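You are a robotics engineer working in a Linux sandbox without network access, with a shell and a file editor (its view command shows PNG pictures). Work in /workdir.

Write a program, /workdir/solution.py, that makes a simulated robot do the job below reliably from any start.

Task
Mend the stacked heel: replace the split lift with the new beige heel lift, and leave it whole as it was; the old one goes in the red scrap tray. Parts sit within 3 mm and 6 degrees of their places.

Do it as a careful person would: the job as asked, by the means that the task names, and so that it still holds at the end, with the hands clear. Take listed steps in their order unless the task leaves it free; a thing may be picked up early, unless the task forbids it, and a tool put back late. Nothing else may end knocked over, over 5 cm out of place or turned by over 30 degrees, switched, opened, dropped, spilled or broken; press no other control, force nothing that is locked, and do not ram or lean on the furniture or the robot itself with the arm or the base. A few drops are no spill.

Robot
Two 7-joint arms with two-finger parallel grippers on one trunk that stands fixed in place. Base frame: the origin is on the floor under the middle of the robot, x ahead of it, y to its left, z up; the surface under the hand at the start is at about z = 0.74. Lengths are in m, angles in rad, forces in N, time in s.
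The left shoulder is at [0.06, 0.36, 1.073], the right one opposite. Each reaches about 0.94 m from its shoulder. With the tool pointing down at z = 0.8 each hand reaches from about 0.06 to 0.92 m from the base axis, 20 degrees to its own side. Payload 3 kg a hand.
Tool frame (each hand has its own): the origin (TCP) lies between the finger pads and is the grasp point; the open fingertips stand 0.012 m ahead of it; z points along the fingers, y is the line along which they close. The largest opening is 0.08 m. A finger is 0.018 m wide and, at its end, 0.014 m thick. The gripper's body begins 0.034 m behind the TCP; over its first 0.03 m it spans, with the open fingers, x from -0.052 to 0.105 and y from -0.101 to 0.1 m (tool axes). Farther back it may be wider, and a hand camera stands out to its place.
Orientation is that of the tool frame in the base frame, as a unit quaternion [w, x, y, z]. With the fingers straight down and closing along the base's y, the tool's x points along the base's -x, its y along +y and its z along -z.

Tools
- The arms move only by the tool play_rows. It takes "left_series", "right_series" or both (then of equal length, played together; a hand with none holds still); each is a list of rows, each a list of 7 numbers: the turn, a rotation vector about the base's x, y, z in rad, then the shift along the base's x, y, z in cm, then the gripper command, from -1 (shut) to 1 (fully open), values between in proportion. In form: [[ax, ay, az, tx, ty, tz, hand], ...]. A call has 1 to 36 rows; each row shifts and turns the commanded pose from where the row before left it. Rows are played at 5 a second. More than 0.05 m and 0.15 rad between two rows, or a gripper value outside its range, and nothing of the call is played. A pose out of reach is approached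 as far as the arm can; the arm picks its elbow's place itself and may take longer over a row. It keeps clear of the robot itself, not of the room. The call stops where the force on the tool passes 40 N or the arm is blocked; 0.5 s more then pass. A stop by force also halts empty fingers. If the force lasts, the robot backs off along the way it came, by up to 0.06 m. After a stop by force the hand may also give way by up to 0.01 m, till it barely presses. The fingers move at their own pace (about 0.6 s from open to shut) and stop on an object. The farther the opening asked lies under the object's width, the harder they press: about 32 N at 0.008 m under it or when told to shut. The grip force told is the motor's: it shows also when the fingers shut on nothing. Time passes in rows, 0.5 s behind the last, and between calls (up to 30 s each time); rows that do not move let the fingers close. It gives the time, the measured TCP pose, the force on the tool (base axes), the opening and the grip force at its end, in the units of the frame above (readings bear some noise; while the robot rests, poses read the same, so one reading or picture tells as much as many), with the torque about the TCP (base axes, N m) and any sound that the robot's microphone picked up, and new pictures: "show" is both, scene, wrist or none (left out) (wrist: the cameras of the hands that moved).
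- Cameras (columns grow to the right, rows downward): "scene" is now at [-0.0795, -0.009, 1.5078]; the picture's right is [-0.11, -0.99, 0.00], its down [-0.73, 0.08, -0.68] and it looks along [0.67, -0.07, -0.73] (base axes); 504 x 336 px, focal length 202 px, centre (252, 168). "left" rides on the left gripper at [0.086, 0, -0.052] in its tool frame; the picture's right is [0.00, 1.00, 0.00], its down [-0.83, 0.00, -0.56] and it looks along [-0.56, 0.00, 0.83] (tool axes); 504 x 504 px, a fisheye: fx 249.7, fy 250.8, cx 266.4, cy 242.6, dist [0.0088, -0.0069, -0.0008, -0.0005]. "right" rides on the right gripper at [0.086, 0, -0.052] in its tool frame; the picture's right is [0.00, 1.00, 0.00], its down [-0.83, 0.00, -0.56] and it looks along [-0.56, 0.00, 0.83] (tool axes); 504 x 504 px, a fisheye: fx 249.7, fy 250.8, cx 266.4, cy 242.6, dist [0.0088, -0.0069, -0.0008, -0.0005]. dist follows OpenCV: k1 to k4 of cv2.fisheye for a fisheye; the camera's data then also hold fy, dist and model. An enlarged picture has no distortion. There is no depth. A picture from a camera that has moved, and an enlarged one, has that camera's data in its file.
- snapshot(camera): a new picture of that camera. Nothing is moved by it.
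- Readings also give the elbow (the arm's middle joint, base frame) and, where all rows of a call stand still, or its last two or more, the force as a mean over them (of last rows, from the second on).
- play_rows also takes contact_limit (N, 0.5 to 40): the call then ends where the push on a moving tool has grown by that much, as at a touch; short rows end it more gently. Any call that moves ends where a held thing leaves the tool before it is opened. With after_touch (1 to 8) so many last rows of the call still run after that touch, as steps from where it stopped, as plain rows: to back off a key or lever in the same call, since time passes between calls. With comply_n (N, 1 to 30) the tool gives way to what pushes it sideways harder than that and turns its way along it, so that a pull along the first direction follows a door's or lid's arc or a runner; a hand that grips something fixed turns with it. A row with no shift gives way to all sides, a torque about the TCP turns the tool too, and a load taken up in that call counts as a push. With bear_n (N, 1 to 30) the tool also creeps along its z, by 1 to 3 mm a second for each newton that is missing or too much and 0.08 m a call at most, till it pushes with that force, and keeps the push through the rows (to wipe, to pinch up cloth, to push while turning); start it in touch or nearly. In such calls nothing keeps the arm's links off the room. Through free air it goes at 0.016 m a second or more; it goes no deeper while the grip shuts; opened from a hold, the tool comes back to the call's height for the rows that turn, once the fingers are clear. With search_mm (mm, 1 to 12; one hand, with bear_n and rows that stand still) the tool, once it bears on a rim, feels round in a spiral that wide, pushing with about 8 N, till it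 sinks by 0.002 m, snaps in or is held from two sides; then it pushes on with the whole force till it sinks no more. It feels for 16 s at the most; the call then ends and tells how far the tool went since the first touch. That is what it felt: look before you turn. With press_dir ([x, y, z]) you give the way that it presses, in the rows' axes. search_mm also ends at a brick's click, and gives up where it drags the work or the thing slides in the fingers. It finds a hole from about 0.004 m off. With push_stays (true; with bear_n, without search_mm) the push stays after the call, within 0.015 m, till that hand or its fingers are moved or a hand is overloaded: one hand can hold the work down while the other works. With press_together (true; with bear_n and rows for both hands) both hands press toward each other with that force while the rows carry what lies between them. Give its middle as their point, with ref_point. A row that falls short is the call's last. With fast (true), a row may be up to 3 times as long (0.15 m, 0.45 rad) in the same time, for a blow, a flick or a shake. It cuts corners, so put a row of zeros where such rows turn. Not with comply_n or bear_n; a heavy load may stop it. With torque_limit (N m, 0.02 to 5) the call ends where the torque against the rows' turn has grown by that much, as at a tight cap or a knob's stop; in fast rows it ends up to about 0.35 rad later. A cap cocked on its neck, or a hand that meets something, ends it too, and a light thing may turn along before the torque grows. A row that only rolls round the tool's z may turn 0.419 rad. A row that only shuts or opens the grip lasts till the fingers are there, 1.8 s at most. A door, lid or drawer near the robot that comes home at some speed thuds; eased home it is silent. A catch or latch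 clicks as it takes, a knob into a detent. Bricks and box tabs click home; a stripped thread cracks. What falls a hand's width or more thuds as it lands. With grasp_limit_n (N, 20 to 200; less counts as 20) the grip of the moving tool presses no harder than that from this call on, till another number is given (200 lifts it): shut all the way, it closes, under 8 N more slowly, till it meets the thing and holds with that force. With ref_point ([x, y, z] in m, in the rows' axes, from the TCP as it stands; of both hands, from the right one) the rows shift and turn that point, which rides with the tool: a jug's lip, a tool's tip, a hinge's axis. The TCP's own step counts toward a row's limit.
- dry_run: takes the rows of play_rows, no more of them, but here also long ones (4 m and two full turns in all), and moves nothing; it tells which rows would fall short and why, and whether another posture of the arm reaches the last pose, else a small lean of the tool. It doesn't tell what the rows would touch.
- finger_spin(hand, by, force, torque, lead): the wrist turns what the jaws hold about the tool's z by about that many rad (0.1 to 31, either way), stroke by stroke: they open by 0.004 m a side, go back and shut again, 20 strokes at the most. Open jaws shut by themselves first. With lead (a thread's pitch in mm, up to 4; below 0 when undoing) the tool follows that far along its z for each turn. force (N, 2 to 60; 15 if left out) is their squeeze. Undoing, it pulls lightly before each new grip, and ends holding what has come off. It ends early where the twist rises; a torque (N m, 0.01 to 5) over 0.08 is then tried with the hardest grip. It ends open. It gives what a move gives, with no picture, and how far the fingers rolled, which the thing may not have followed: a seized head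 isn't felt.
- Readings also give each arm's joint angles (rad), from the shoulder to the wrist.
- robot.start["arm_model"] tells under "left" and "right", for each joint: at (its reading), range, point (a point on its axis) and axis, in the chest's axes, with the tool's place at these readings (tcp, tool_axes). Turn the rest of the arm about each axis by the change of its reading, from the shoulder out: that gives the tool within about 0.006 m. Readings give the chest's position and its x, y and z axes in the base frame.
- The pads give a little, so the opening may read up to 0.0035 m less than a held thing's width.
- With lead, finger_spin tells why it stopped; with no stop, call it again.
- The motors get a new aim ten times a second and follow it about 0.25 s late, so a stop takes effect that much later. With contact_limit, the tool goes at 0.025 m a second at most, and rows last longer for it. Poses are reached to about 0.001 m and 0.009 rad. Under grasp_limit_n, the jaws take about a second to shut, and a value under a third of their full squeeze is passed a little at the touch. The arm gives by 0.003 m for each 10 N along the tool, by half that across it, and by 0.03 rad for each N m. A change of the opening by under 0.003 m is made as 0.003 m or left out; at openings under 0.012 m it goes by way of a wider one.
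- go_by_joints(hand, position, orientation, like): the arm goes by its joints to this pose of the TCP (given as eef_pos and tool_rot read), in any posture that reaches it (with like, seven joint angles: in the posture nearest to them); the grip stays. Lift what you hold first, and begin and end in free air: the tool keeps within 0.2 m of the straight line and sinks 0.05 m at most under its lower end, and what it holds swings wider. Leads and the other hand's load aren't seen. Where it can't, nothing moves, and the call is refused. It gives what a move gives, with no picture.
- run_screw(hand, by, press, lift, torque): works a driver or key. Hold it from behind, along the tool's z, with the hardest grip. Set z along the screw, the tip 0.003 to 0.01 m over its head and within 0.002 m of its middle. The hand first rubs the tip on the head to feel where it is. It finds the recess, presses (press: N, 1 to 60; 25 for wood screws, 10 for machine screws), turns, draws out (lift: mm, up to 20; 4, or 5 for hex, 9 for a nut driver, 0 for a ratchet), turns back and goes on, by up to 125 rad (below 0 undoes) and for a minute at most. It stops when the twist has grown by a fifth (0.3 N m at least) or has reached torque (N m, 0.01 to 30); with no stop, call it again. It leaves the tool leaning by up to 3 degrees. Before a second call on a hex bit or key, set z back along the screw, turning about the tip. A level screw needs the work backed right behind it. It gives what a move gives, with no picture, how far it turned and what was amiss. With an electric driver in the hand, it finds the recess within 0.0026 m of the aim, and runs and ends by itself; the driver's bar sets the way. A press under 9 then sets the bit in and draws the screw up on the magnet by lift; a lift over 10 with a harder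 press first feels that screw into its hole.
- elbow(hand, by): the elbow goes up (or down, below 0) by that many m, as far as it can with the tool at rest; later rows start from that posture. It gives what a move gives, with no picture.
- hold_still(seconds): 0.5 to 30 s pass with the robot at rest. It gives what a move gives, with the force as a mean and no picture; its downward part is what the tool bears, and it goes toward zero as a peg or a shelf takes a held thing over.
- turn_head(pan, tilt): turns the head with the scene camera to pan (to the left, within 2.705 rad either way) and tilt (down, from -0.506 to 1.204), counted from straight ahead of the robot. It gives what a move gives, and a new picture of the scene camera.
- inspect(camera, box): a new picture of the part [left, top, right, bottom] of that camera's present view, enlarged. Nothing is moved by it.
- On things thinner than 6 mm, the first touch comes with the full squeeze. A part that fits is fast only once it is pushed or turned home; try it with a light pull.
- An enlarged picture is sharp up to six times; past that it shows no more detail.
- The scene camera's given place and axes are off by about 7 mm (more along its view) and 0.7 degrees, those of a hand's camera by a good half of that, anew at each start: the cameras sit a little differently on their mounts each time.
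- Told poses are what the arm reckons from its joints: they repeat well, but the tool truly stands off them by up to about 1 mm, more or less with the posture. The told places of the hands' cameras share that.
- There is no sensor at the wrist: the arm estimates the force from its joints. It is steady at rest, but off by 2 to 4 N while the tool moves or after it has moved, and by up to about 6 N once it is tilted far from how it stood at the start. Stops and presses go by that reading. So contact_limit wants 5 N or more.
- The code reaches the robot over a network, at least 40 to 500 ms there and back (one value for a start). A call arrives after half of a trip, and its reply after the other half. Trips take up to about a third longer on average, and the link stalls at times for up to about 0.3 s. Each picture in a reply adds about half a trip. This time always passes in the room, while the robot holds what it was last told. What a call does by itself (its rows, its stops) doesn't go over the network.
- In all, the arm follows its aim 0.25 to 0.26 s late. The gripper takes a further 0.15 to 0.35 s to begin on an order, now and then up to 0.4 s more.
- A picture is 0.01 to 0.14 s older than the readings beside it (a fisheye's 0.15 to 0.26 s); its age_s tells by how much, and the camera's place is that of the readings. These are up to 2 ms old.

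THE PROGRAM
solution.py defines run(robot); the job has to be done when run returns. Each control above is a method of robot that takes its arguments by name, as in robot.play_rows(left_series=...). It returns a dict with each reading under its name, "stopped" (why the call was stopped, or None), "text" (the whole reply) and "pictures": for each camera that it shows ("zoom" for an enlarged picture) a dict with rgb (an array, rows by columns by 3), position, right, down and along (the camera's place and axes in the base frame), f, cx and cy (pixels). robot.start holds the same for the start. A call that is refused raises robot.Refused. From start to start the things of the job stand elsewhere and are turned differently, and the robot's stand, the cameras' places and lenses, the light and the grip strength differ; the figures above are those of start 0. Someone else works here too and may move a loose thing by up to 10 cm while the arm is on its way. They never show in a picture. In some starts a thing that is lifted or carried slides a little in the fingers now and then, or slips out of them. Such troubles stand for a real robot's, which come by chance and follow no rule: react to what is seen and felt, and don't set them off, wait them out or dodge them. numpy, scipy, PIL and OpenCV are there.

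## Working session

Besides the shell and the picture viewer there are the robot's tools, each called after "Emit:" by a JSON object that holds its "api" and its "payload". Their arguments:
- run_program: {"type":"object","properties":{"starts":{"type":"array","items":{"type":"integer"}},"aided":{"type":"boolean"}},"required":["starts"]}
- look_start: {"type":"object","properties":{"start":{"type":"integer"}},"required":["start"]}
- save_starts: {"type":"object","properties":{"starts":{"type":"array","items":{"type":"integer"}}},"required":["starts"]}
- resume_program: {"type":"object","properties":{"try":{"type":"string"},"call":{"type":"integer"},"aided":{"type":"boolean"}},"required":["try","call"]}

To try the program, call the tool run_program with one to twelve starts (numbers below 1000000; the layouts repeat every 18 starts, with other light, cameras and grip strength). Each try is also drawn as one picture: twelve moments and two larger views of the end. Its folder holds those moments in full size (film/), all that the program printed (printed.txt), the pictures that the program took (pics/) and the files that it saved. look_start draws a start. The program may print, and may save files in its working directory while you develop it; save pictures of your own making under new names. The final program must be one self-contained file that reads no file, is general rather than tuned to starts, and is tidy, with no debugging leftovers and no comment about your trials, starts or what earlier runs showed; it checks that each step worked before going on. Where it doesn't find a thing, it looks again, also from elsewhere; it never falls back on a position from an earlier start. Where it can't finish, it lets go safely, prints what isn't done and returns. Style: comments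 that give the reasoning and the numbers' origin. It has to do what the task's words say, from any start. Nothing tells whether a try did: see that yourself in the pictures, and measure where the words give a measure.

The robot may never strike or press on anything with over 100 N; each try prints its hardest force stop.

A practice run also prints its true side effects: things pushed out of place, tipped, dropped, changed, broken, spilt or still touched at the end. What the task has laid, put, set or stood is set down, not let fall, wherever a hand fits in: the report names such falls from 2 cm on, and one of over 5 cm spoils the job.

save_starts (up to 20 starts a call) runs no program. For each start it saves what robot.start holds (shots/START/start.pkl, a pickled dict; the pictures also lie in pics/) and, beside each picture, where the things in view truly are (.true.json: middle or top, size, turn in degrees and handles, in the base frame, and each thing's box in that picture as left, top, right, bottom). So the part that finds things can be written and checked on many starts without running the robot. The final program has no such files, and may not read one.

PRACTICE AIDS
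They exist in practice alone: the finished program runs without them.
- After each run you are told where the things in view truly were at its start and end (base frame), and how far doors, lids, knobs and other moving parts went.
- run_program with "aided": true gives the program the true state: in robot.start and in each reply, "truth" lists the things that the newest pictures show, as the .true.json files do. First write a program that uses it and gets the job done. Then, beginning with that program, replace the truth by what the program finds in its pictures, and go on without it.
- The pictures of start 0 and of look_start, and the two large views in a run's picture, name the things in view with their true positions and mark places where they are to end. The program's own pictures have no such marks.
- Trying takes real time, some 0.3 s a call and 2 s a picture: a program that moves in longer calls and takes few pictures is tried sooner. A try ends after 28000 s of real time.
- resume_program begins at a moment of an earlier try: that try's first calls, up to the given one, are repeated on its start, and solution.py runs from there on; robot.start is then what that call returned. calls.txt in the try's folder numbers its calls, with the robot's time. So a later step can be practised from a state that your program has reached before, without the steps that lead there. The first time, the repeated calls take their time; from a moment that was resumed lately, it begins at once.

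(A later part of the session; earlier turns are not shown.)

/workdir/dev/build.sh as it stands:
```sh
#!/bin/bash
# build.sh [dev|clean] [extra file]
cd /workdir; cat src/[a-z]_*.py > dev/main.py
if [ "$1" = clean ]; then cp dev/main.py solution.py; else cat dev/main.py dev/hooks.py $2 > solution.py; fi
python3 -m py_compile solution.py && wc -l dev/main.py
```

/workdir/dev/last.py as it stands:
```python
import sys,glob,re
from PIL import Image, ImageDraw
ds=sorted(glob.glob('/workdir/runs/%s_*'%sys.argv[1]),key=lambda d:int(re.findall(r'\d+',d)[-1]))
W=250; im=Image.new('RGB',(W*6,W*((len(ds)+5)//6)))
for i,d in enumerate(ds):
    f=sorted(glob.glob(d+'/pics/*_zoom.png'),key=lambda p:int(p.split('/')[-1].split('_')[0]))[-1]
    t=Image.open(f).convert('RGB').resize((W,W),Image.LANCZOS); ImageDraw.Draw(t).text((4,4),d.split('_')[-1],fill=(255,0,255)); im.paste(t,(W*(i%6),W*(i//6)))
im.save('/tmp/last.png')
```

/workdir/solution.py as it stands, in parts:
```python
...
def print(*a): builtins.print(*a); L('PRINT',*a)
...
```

```bash
cd /workdir && dev/build.sh clean && cmp solution.py /tmp/solution_clean_044.py && cmp solution.py runs/043_start54/solution.py && echo identical; python3 -c "
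import random; random.seed(5); print([18*random.randrange(100,55000)+l for l in (0,1,2,3,4,7,8,9,13,14,15,17)])"
```

```text
1588 dev/main.py
identical
[736596, 303121, 876836, 424731, 939838, 816289, 874610, 770967, 627061, 36014, 551085, 917171]
```

Emit:
{"api": "run_program", "payload": {"starts": [736596,303121,876836,424731,939838,816289,874610,770967,627061,36014,551085,917171], "aided": false}}

```text
start 736596: the program ran to its end; ended at 524 s after 276 calls; force stops 0; side effects: none; picture: runs/046_start736596/film.png
truly, at the start (base frame, m): heel lift middle [0.542, 0.104, 0.744], turned 50.0 degrees; heel lift middle [0.57, 0.02, 0.852], turned 0.0 degrees; heel lift middle [0.57, 0.02, 0.86], turned 0.0 degrees; heel lift middle [0.57, 0.02, 0.868], turned 0.0 degrees; rubber top piece middle [0.57, 0.02, 0.876], turned 0.0 degrees; split lift middle [0.57, 0.02, 0.844], turned 0.0 degrees; red scrap tray top [0.79, -0.13, 0.744], turned 0.0 degrees; heel leaflet middle [0.574, 0.298, 0.873], turned 11.0 degrees
truly, at the end (base frame, m): heel lift middle [0.571, 0.021, 0.844], turned 0.0 degrees; heel lift middle [0.571, 0.02, 0.852], turned 0.0 degrees; heel lift middle [0.571, 0.02, 0.86], turned 0.0 degrees; heel lift middle [0.571, 0.02, 0.868], turned 0.0 degrees; rubber top piece middle [0.57, 0.02, 0.876], turned 0.0 degrees; split lift middle [0.789, -0.128, 0.748], turned 78.0 degrees; red scrap tray top [0.79, -0.13, 0.744], turned 0.0 degrees; heel leaflet middle [0.574, 0.298, 0.873], turned 11.0 degrees; scrap tray middle [0.79, -0.13, 0.755], turned 0.0 degrees
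The red lift slipped out of the fingers.
The brown lift slipped out of the fingers.
The brown lift slipped out of the fingers.
The heel is mended and the split lift lies in the scrap tray.

start 303121: the program ran to its end; ended at 436 s after 208 calls; force stops 0; side effects: none; picture: runs/046_start303121/film.png
truly, at the start (base frame, m): heel lift middle [0.474, -0.152, 0.744], turned 30.0 degrees; heel lift middle [0.57, -0.08, 0.852], turned 0.0 degrees; heel lift middle [0.57, -0.08, 0.86], turned 0.0 degrees; heel lift middle [0.57, -0.08, 0.868], turned 0.0 degrees; rubber top piece middle [0.57, -0.08, 0.876], turned 0.0 degrees; split lift middle [0.57, -0.08, 0.844], turned 0.0 degrees; red scrap tray top [0.79, -0.23, 0.744], turned 0.0 degrees; heel leaflet middle [0.586, 0.127, 0.873], turned -10.0 degrees
truly, at the end (base frame, m): heel lift middle [0.571, -0.08, 0.844], turned 1.0 degrees; heel lift middle [0.57, -0.079, 0.852], turned 0.0 degrees; heel lift middle [0.57, -0.079, 0.86], turned 0.0 degrees; heel lift middle [0.57, -0.08, 0.868], turned 0.0 degrees; rubber top piece middle [0.57, -0.08, 0.876], turned 0.0 degrees; split lift middle [0.79, -0.229, 0.748], turned 77.0 degrees; red scrap tray top [0.79, -0.23, 0.744], turned 0.0 degrees; heel leaflet middle [0.586, 0.127, 0.873], turned -10.0 degrees; scrap tray middle [0.79, -0.23, 0.755], turned 0.0 degrees
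The heel is mended and the split lift lies in the scrap tray.

start 876836: the program ran to its end; ended at 436 s after 229 calls; force stops 0; side effects: none; picture: runs/046_start876836/film.png
truly, at the start (base frame, m): heel lift middle [0.643, -0.066, 0.744], turned -154.0 degrees; heel lift middle [0.62, 0.02, 0.852], turned 0.0 degrees; heel lift middle [0.62, 0.02, 0.86], turned 0.0 degrees; heel lift middle [0.62, 0.02, 0.868], turned 0.0 degrees; rubber top piece middle [0.62, 0.02, 0.876], turned 0.0 degrees; split lift middle [0.62, 0.02, 0.844], turned 0.0 degrees; red scrap tray top [0.84, -0.13, 0.744], turned 0.0 degrees; heel leaflet middle [0.595, 0.251, 0.873], turned -16.0 degrees; scrap tray middle [0.84, -0.13, 0.755], turned 0.0 degrees
truly, at the end (base frame, m): heel lift middle [0.62, 0.02, 0.844], turned 0.0 degrees; heel lift middle [0.621, 0.02, 0.852], turned 0.0 degrees; heel lift middle [0.62, 0.021, 0.86], turned 0.0 degrees; heel lift middle [0.62, 0.021, 0.868], turned 0.0 degrees; rubber top piece middle [0.62, 0.02, 0.876], turned 0.0 degrees; split lift middle [0.839, -0.125, 0.748], turned 78.0 degrees; red scrap tray top [0.835, -0.129, 0.744], turned 0.0 degrees; heel leaflet middle [0.595, 0.251, 0.873], turned -16.0 degrees; scrap tray middle [0.835, -0.129, 0.755], turned 0.0 degrees
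The heel is mended and the split lift lies in the scrap tray.

start 424731: the program ran to its end; ended at 431 s after 237 calls; force stops 0; side effects: none; picture: runs/046_start424731/film.png
truly, at the start (base frame, m): heel lift middle [0.478, -0.02, 0.744], turned -114.0 degrees; heel lift middle [0.57, 0.02, 0.852], turned 0.0 degrees; heel lift middle [0.57, 0.02, 0.86], turned 0.0 degrees; heel lift middle [0.57, 0.02, 0.868], turned 0.0 degrees; rubber top piece middle [0.57, 0.02, 0.876], turned 0.0 degrees; split lift middle [0.57, 0.02, 0.844], turned 0.0 degrees; red scrap tray top [0.79, -0.13, 0.744], turned 0.0 degrees; heel leaflet middle [0.595, 0.212, 0.873], turned 3.0 degrees; scrap tray middle [0.79, -0.13, 0.755], turned 0.0 degrees
truly, at the end (base frame, m): heel lift middle [0.57, 0.021, 0.844], turned 0.0 degrees; heel lift middle [0.57, 0.021, 0.852], turned 0.0 degrees; heel lift middle [0.57, 0.02, 0.86], turned 0.0 degrees; heel lift middle [0.57, 0.021, 0.868], turned 0.0 degrees; rubber top piece middle [0.57, 0.02, 0.876], turned 0.0 degrees; split lift middle [0.791, -0.125, 0.748], turned 78.0 degrees; red scrap tray top [0.79, -0.13, 0.744], turned 0.0 degrees; heel leaflet middle [0.595, 0.212, 0.873], turned 3.0 degrees; scrap tray middle [0.79, -0.13, 0.755], turned 0.0 degrees
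The red lift slipped out of the fingers.
The heel is mended and the split lift lies in the scrap tray.

start 939838: the program ran to its end; ended at 405 s after 213 calls; force stops 0; side effects: none; picture: runs/046_start939838/film.png
truly, at the start (base frame, m): heel lift middle [0.505, 0.011, 0.744], turned -20.0 degrees; heel lift middle [0.62, 0.07, 0.852], turned 0.0 degrees; heel lift middle [0.62, 0.07, 0.86], turned 0.0 degrees; heel lift middle [0.62, 0.07, 0.868], turned 0.0 degrees; rubber top piece middle [0.62, 0.07, 0.876], turned 0.0 degrees; split lift middle [0.62, 0.07, 0.844], turned 0.0 degrees; red scrap tray top [0.84, -0.08, 0.744], turned 0.0 degrees; heel leaflet middle [0.706, 0.334, 0.873], turned -12.0 degrees; scrap tray middle [0.84, -0.08, 0.755], turned 0.0 degrees
truly, at the end (base frame, m): heel lift middle [0.62, 0.071, 0.844], turned 0.0 degrees; heel lift middle [0.62, 0.07, 0.852], turned 0.0 degrees; heel lift middle [0.62, 0.071, 0.86], turned 0.0 degrees; heel lift middle [0.62, 0.07, 0.868], turned 0.0 degrees; rubber top piece middle [0.62, 0.07, 0.876], turned 0.0 degrees; split lift middle [0.844, -0.08, 0.748], turned 79.0 degrees; red scrap tray top [0.835, -0.078, 0.744], turned 0.0 degrees; heel leaflet middle [0.706, 0.334, 0.873], turned -12.0 degrees; scrap tray middle [0.835, -0.078, 0.755], turned 0.0 degrees
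The heel is mended and the split lift lies in the scrap tray.

start 816289: the program ran to its end; ended at 620 s after 273 calls; force stops 0; side effects: none; picture: runs/046_start816289/film.png
truly, at the start (base frame, m): heel lift middle [0.456, 0.087, 0.744], turned 131.0 degrees; heel lift middle [0.57, 0.02, 0.852], turned 0.0 degrees; heel lift middle [0.57, 0.02, 0.86], turned 0.0 degrees; heel lift middle [0.57, 0.02, 0.868], turned 0.0 degrees; rubber top piece middle [0.57, 0.02, 0.876], turned 0.0 degrees; split lift middle [0.57, 0.02, 0.844], turned 0.0 degrees; red scrap tray top [0.79, -0.13, 0.744], turned 0.0 degrees; heel leaflet middle [0.635, 0.31, 0.873], turned -4.0 degrees; scrap tray middle [0.79, -0.13, 0.755], turned 0.0 degrees
truly, at the end (base frame, m): heel lift middle [0.57, 0.02, 0.844], turned 0.0 degrees; heel lift middle [0.571, 0.02, 0.852], turned 0.0 degrees; heel lift middle [0.57, 0.021, 0.86], turned 0.0 degrees; heel lift middle [0.57, 0.02, 0.868], turned 1.0 degrees; rubber top piece middle [0.57, 0.02, 0.876], turned 0.0 degrees; split lift middle [0.792, -0.128, 0.748], turned 78.0 degrees; red scrap tray top [0.79, -0.13, 0.744], turned 0.0 degrees; heel leaflet middle [0.635, 0.31, 0.873], turned -4.0 degrees; scrap tray middle [0.79, -0.13, 0.755], turned 0.0 degrees
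The split lift slipped out of the fingers.
The brown lift isn't where it was.
The red lift slipped out of the fingers.
The heel is mended and the split lift lies in the scrap tray.

start 874610: the program ran to its end; ended at 396 s after 222 calls; force stops 0; side effects: none; picture: runs/046_start874610/film.png
truly, at the start (base frame, m): heel lift middle [0.457, 0.044, 0.744], turned -139.0 degrees; heel lift middle [0.57, 0.02, 0.852], turned 0.0 degrees; heel lift middle [0.57, 0.02, 0.86], turned 0.0 degrees; heel lift middle [0.57, 0.02, 0.868], turned 0.0 degrees; rubber top piece middle [0.57, 0.02, 0.876], turned 0.0 degrees; split lift middle [0.57, 0.02, 0.844], turned 0.0 degrees; red scrap tray top [0.79, -0.13, 0.744], turned 0.0 degrees; heel leaflet middle [0.665, 0.231, 0.873], turned -7.0 degrees
truly, at the end (base frame, m): heel lift middle [0.57, 0.021, 0.844], turned 0.0 degrees; heel lift middle [0.571, 0.021, 0.852], turned 0.0 degrees; heel lift middle [0.57, 0.02, 0.86], turned 0.0 degrees; heel lift middle [0.57, 0.02, 0.868], turned 0.0 degrees; rubber top piece middle [0.57, 0.02, 0.876], turned 0.0 degrees; split lift middle [0.793, -0.129, 0.748], turned 78.0 degrees; red scrap tray top [0.79, -0.13, 0.744], turned 0.0 degrees; heel leaflet middle [0.665, 0.231, 0.873], turned -7.0 degrees; scrap tray middle [0.79, -0.13, 0.755], turned 0.0 degrees
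The heel is mended and the split lift lies in the scrap tray.

start 770967: the program ran to its end; ended at 438 s after 210 calls; force stops 0; side effects: none; picture: runs/046_start770967/film.png
truly, at the start (base frame, m): heel lift middle [0.345, -0.019, 0.744], turned -116.0 degrees; heel lift middle [0.57, 0.02, 0.852], turned 0.0 degrees; heel lift middle [0.57, 0.02, 0.86], turned 0.0 degrees; heel lift middle [0.57, 0.02, 0.868], turned 0.0 degrees; rubber top piece middle [0.57, 0.02, 0.876], turned 0.0 degrees; split lift middle [0.57, 0.02, 0.844], turned 0.0 degrees; red scrap tray top [0.79, -0.13, 0.744], turned 0.0 degrees; heel leaflet middle [0.578, 0.176, 0.873], turned 0.0 degrees; scrap tray middle [0.79, -0.13, 0.755], turned 0.0 degrees
truly, at the end (base frame, m): heel lift middle [0.571, 0.021, 0.844], turned 0.0 degrees; heel lift middle [0.57, 0.02, 0.852], turned 1.0 degrees; heel lift middle [0.57, 0.021, 0.86], turned 0.0 degrees; heel lift middle [0.571, 0.021, 0.868], turned 0.0 degrees; rubber top piece middle [0.57, 0.02, 0.876], turned 0.0 degrees; split lift middle [0.792, -0.128, 0.748], turned 78.0 degrees; red scrap tray top [0.79, -0.13, 0.744], turned 0.0 degrees; heel leaflet middle [0.578, 0.176, 0.873], turned 0.0 degrees; scrap tray middle [0.79, -0.13, 0.755], turned 0.0 degrees
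The heel is mended and the split lift lies in the scrap tray.

start 627061: the program ran to its end; ended at 376 s after 211 calls; force stops 0; side effects: none; picture: runs/046_start627061/film.png
truly, at the start (base frame, m): heel lift middle [0.469, -0.103, 0.744], turned -24.0 degrees; heel lift middle [0.62, 0.02, 0.852], turned 0.0 degrees; heel lift middle [0.62, 0.02, 0.86], turned 0.0 degrees; heel lift middle [0.62, 0.02, 0.868], turned 0.0 degrees; rubber top piece middle [0.62, 0.02, 0.876], turned 0.0 degrees; split lift middle [0.62, 0.02, 0.844], turned 0.0 degrees; red scrap tray top [0.84, -0.13, 0.744], turned 0.0 degrees; heel leaflet middle [0.578, 0.265, 0.873], turned -16.0 degrees
truly, at the end (base frame, m): heel lift middle [0.62, 0.021, 0.844], turned 0.0 degrees; heel lift middle [0.621, 0.021, 0.852], turned 0.0 degrees; heel lift middle [0.621, 0.021, 0.86], turned 0.0 degrees; heel lift middle [0.62, 0.02, 0.868], turned 0.0 degrees; rubber top piece middle [0.62, 0.02, 0.876], turned 0.0 degrees; split lift middle [0.839, -0.128, 0.748], turned 78.0 degrees; red scrap tray top [0.84, -0.13, 0.744], turned 0.0 degrees; heel leaflet middle [0.578, 0.265, 0.873], turned -16.0 degrees; scrap tray middle [0.84, -0.13, 0.755], turned 0.0 degrees
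The heel is mended and the split lift lies in the scrap tray.

start 36014: the program ran to its end; ended at 438 s after 210 calls; force stops 0; side effects: none; picture: runs/046_start36014/film.png
truly, at the start (base frame, m): heel lift middle [0.373, 0.123, 0.744], turned 61.0 degrees; heel lift middle [0.57, 0.12, 0.852], turned 0.0 degrees; heel lift middle [0.57, 0.12, 0.86], turned 0.0 degrees; heel lift middle [0.57, 0.12, 0.868], turned 0.0 degrees; rubber top piece middle [0.57, 0.12, 0.876], turned 0.0 degrees; split lift middle [0.57, 0.12, 0.844], turned 0.0 degrees; red scrap tray top [0.79, -0.03, 0.744], turned 0.0 degrees; heel leaflet middle [0.653, 0.372, 0.873], turned -17.0 degrees; scrap tray middle [0.79, -0.03, 0.755], turned 0.0 degrees
truly, at the end (base frame, m): heel lift middle [0.57, 0.121, 0.844], turned 0.0 degrees; heel lift middle [0.57, 0.12, 0.852], turned 0.0 degrees; heel lift middle [0.571, 0.12, 0.86], turned 0.0 degrees; heel lift middle [0.571, 0.121, 0.868], turned 0.0 degrees; rubber top piece middle [0.57, 0.12, 0.876], turned 0.0 degrees; split lift middle [0.791, -0.027, 0.748], turned 77.0 degrees; red scrap tray top [0.79, -0.03, 0.744], turned 0.0 degrees; heel leaflet middle [0.653, 0.372, 0.873], turned -17.0 degrees; scrap tray middle [0.79, -0.03, 0.755], turned 0.0 degrees
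The heel is mended and the split lift lies in the scrap tray.

start 551085: the program ran to its end; ended at 486 s after 229 calls; force stops 0; side effects: none; picture: runs/046_start551085/film.png
truly, at the start (base frame, m): heel lift middle [0.63, -0.032, 0.744], turned -137.0 degrees; heel lift middle [0.62, 0.07, 0.852], turned 0.0 degrees; heel lift middle [0.62, 0.07, 0.86], turned 0.0 degrees; heel lift middle [0.62, 0.07, 0.868], turned 0.0 degrees; rubber top piece middle [0.62, 0.07, 0.876], turned 0.0 degrees; split lift middle [0.62, 0.07, 0.844], turned 0.0 degrees; red scrap tray top [0.84, -0.08, 0.744], turned 0.0 degrees; heel leaflet middle [0.685, 0.359, 0.873], turned 8.0 degrees; scrap tray middle [0.84, -0.08, 0.755], turned 0.0 degrees
truly, at the end (base frame, m): heel lift middle [0.62, 0.07, 0.844], turned 0.0 degrees; heel lift middle [0.621, 0.071, 0.852], turned 0.0 degrees; heel lift middle [0.621, 0.071, 0.86], turned 0.0 degrees; heel lift middle [0.62, 0.071, 0.868], turned 0.0 degrees; rubber top piece middle [0.62, 0.07, 0.876], turned 0.0 degrees; split lift middle [0.847, -0.077, 0.748], turned 76.0 degrees; red scrap tray top [0.836, -0.079, 0.744], turned 0.0 degrees; heel leaflet middle [0.685, 0.359, 0.873], turned 8.0 degrees; scrap tray middle [0.836, -0.079, 0.755], turned 0.0 degrees
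The heel is mended and the split lift lies in the scrap tray.

start 917171: the program ran to its end; ended at 467 s after 224 calls; force stops 0; side effects: none; picture: runs/046_start917171/film.png
truly, at the start (base frame, m): heel lift middle [0.474, 0.087, 0.744], turned 168.0 degrees; heel lift middle [0.57, 0.02, 0.852], turned 0.0 degrees; heel lift middle [0.57, 0.02, 0.86], turned 0.0 degrees; heel lift middle [0.57, 0.02, 0.868], turned 0.0 degrees; rubber top piece middle [0.57, 0.02, 0.876], turned 0.0 degrees; split lift middle [0.57, 0.02, 0.844], turned 0.0 degrees; red scrap tray top [0.79, -0.13, 0.744], turned 0.0 degrees; heel leaflet middle [0.639, 0.298, 0.873], turned 4.0 degrees; scrap tray middle [0.79, -0.13, 0.755], turned 0.0 degrees
truly, at the end (base frame, m): heel lift middle [0.57, 0.02, 0.844], turned 0.0 degrees; heel lift middle [0.57, 0.021, 0.852], turned 0.0 degrees; heel lift middle [0.57, 0.021, 0.86], turned 0.0 degrees; heel lift middle [0.571, 0.021, 0.868], turned 0.0 degrees; rubber top piece middle [0.57, 0.02, 0.876], turned 0.0 degrees; split lift middle [0.79, -0.128, 0.748], turned 77.0 degrees; red scrap tray top [0.79, -0.13, 0.744], turned 0.0 degrees; heel leaflet middle [0.639, 0.298, 0.873], turned 4.0 degrees; scrap tray middle [0.79, -0.13, 0.755], turned 0.0 degrees
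The heel is mended and the split lift lies in the scrap tray.
```

```bash
cd /workdir && python3 dev/last.py 046; cmp solution.py runs/046_start917171/solution.py && echo same; echo slips $(cat runs/04[346]_*/printed.txt | grep -c slipped) in $(grep -l slipped runs/04[346]_*/printed.txt | wc -l) tries; echo moved $(cat runs/04[346]_*/printed.txt | grep -c "isn't where"); cat runs/04[346]_*/printed.txt | sort | uniq -c
```

```text
same
slips 17 in 11 tries
moved 4
      2 The brown lift isn't where it was.
      2 The brown lift slipped out of the fingers.
      2 The cream lift slipped out of the fingers.
     36 The heel is mended and the split lift lies in the scrap tray.
      2 The new beige lift isn't where it was.
      5 The new beige lift slipped out of the fingers.
      4 The red lift slipped out of the fingers.
      1 The rubber top piece slipped out of the fingers.
      3 The split lift slipped out of the fingers.
      1 The top piece lies upside down; turning it over.
```

View /tmp/last.png

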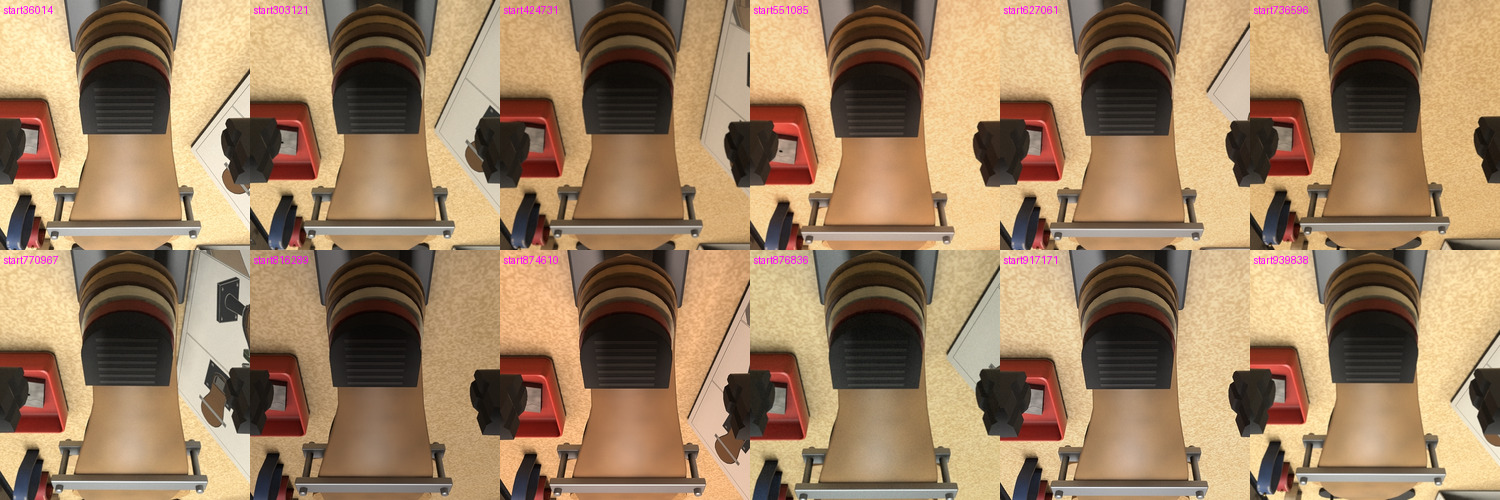

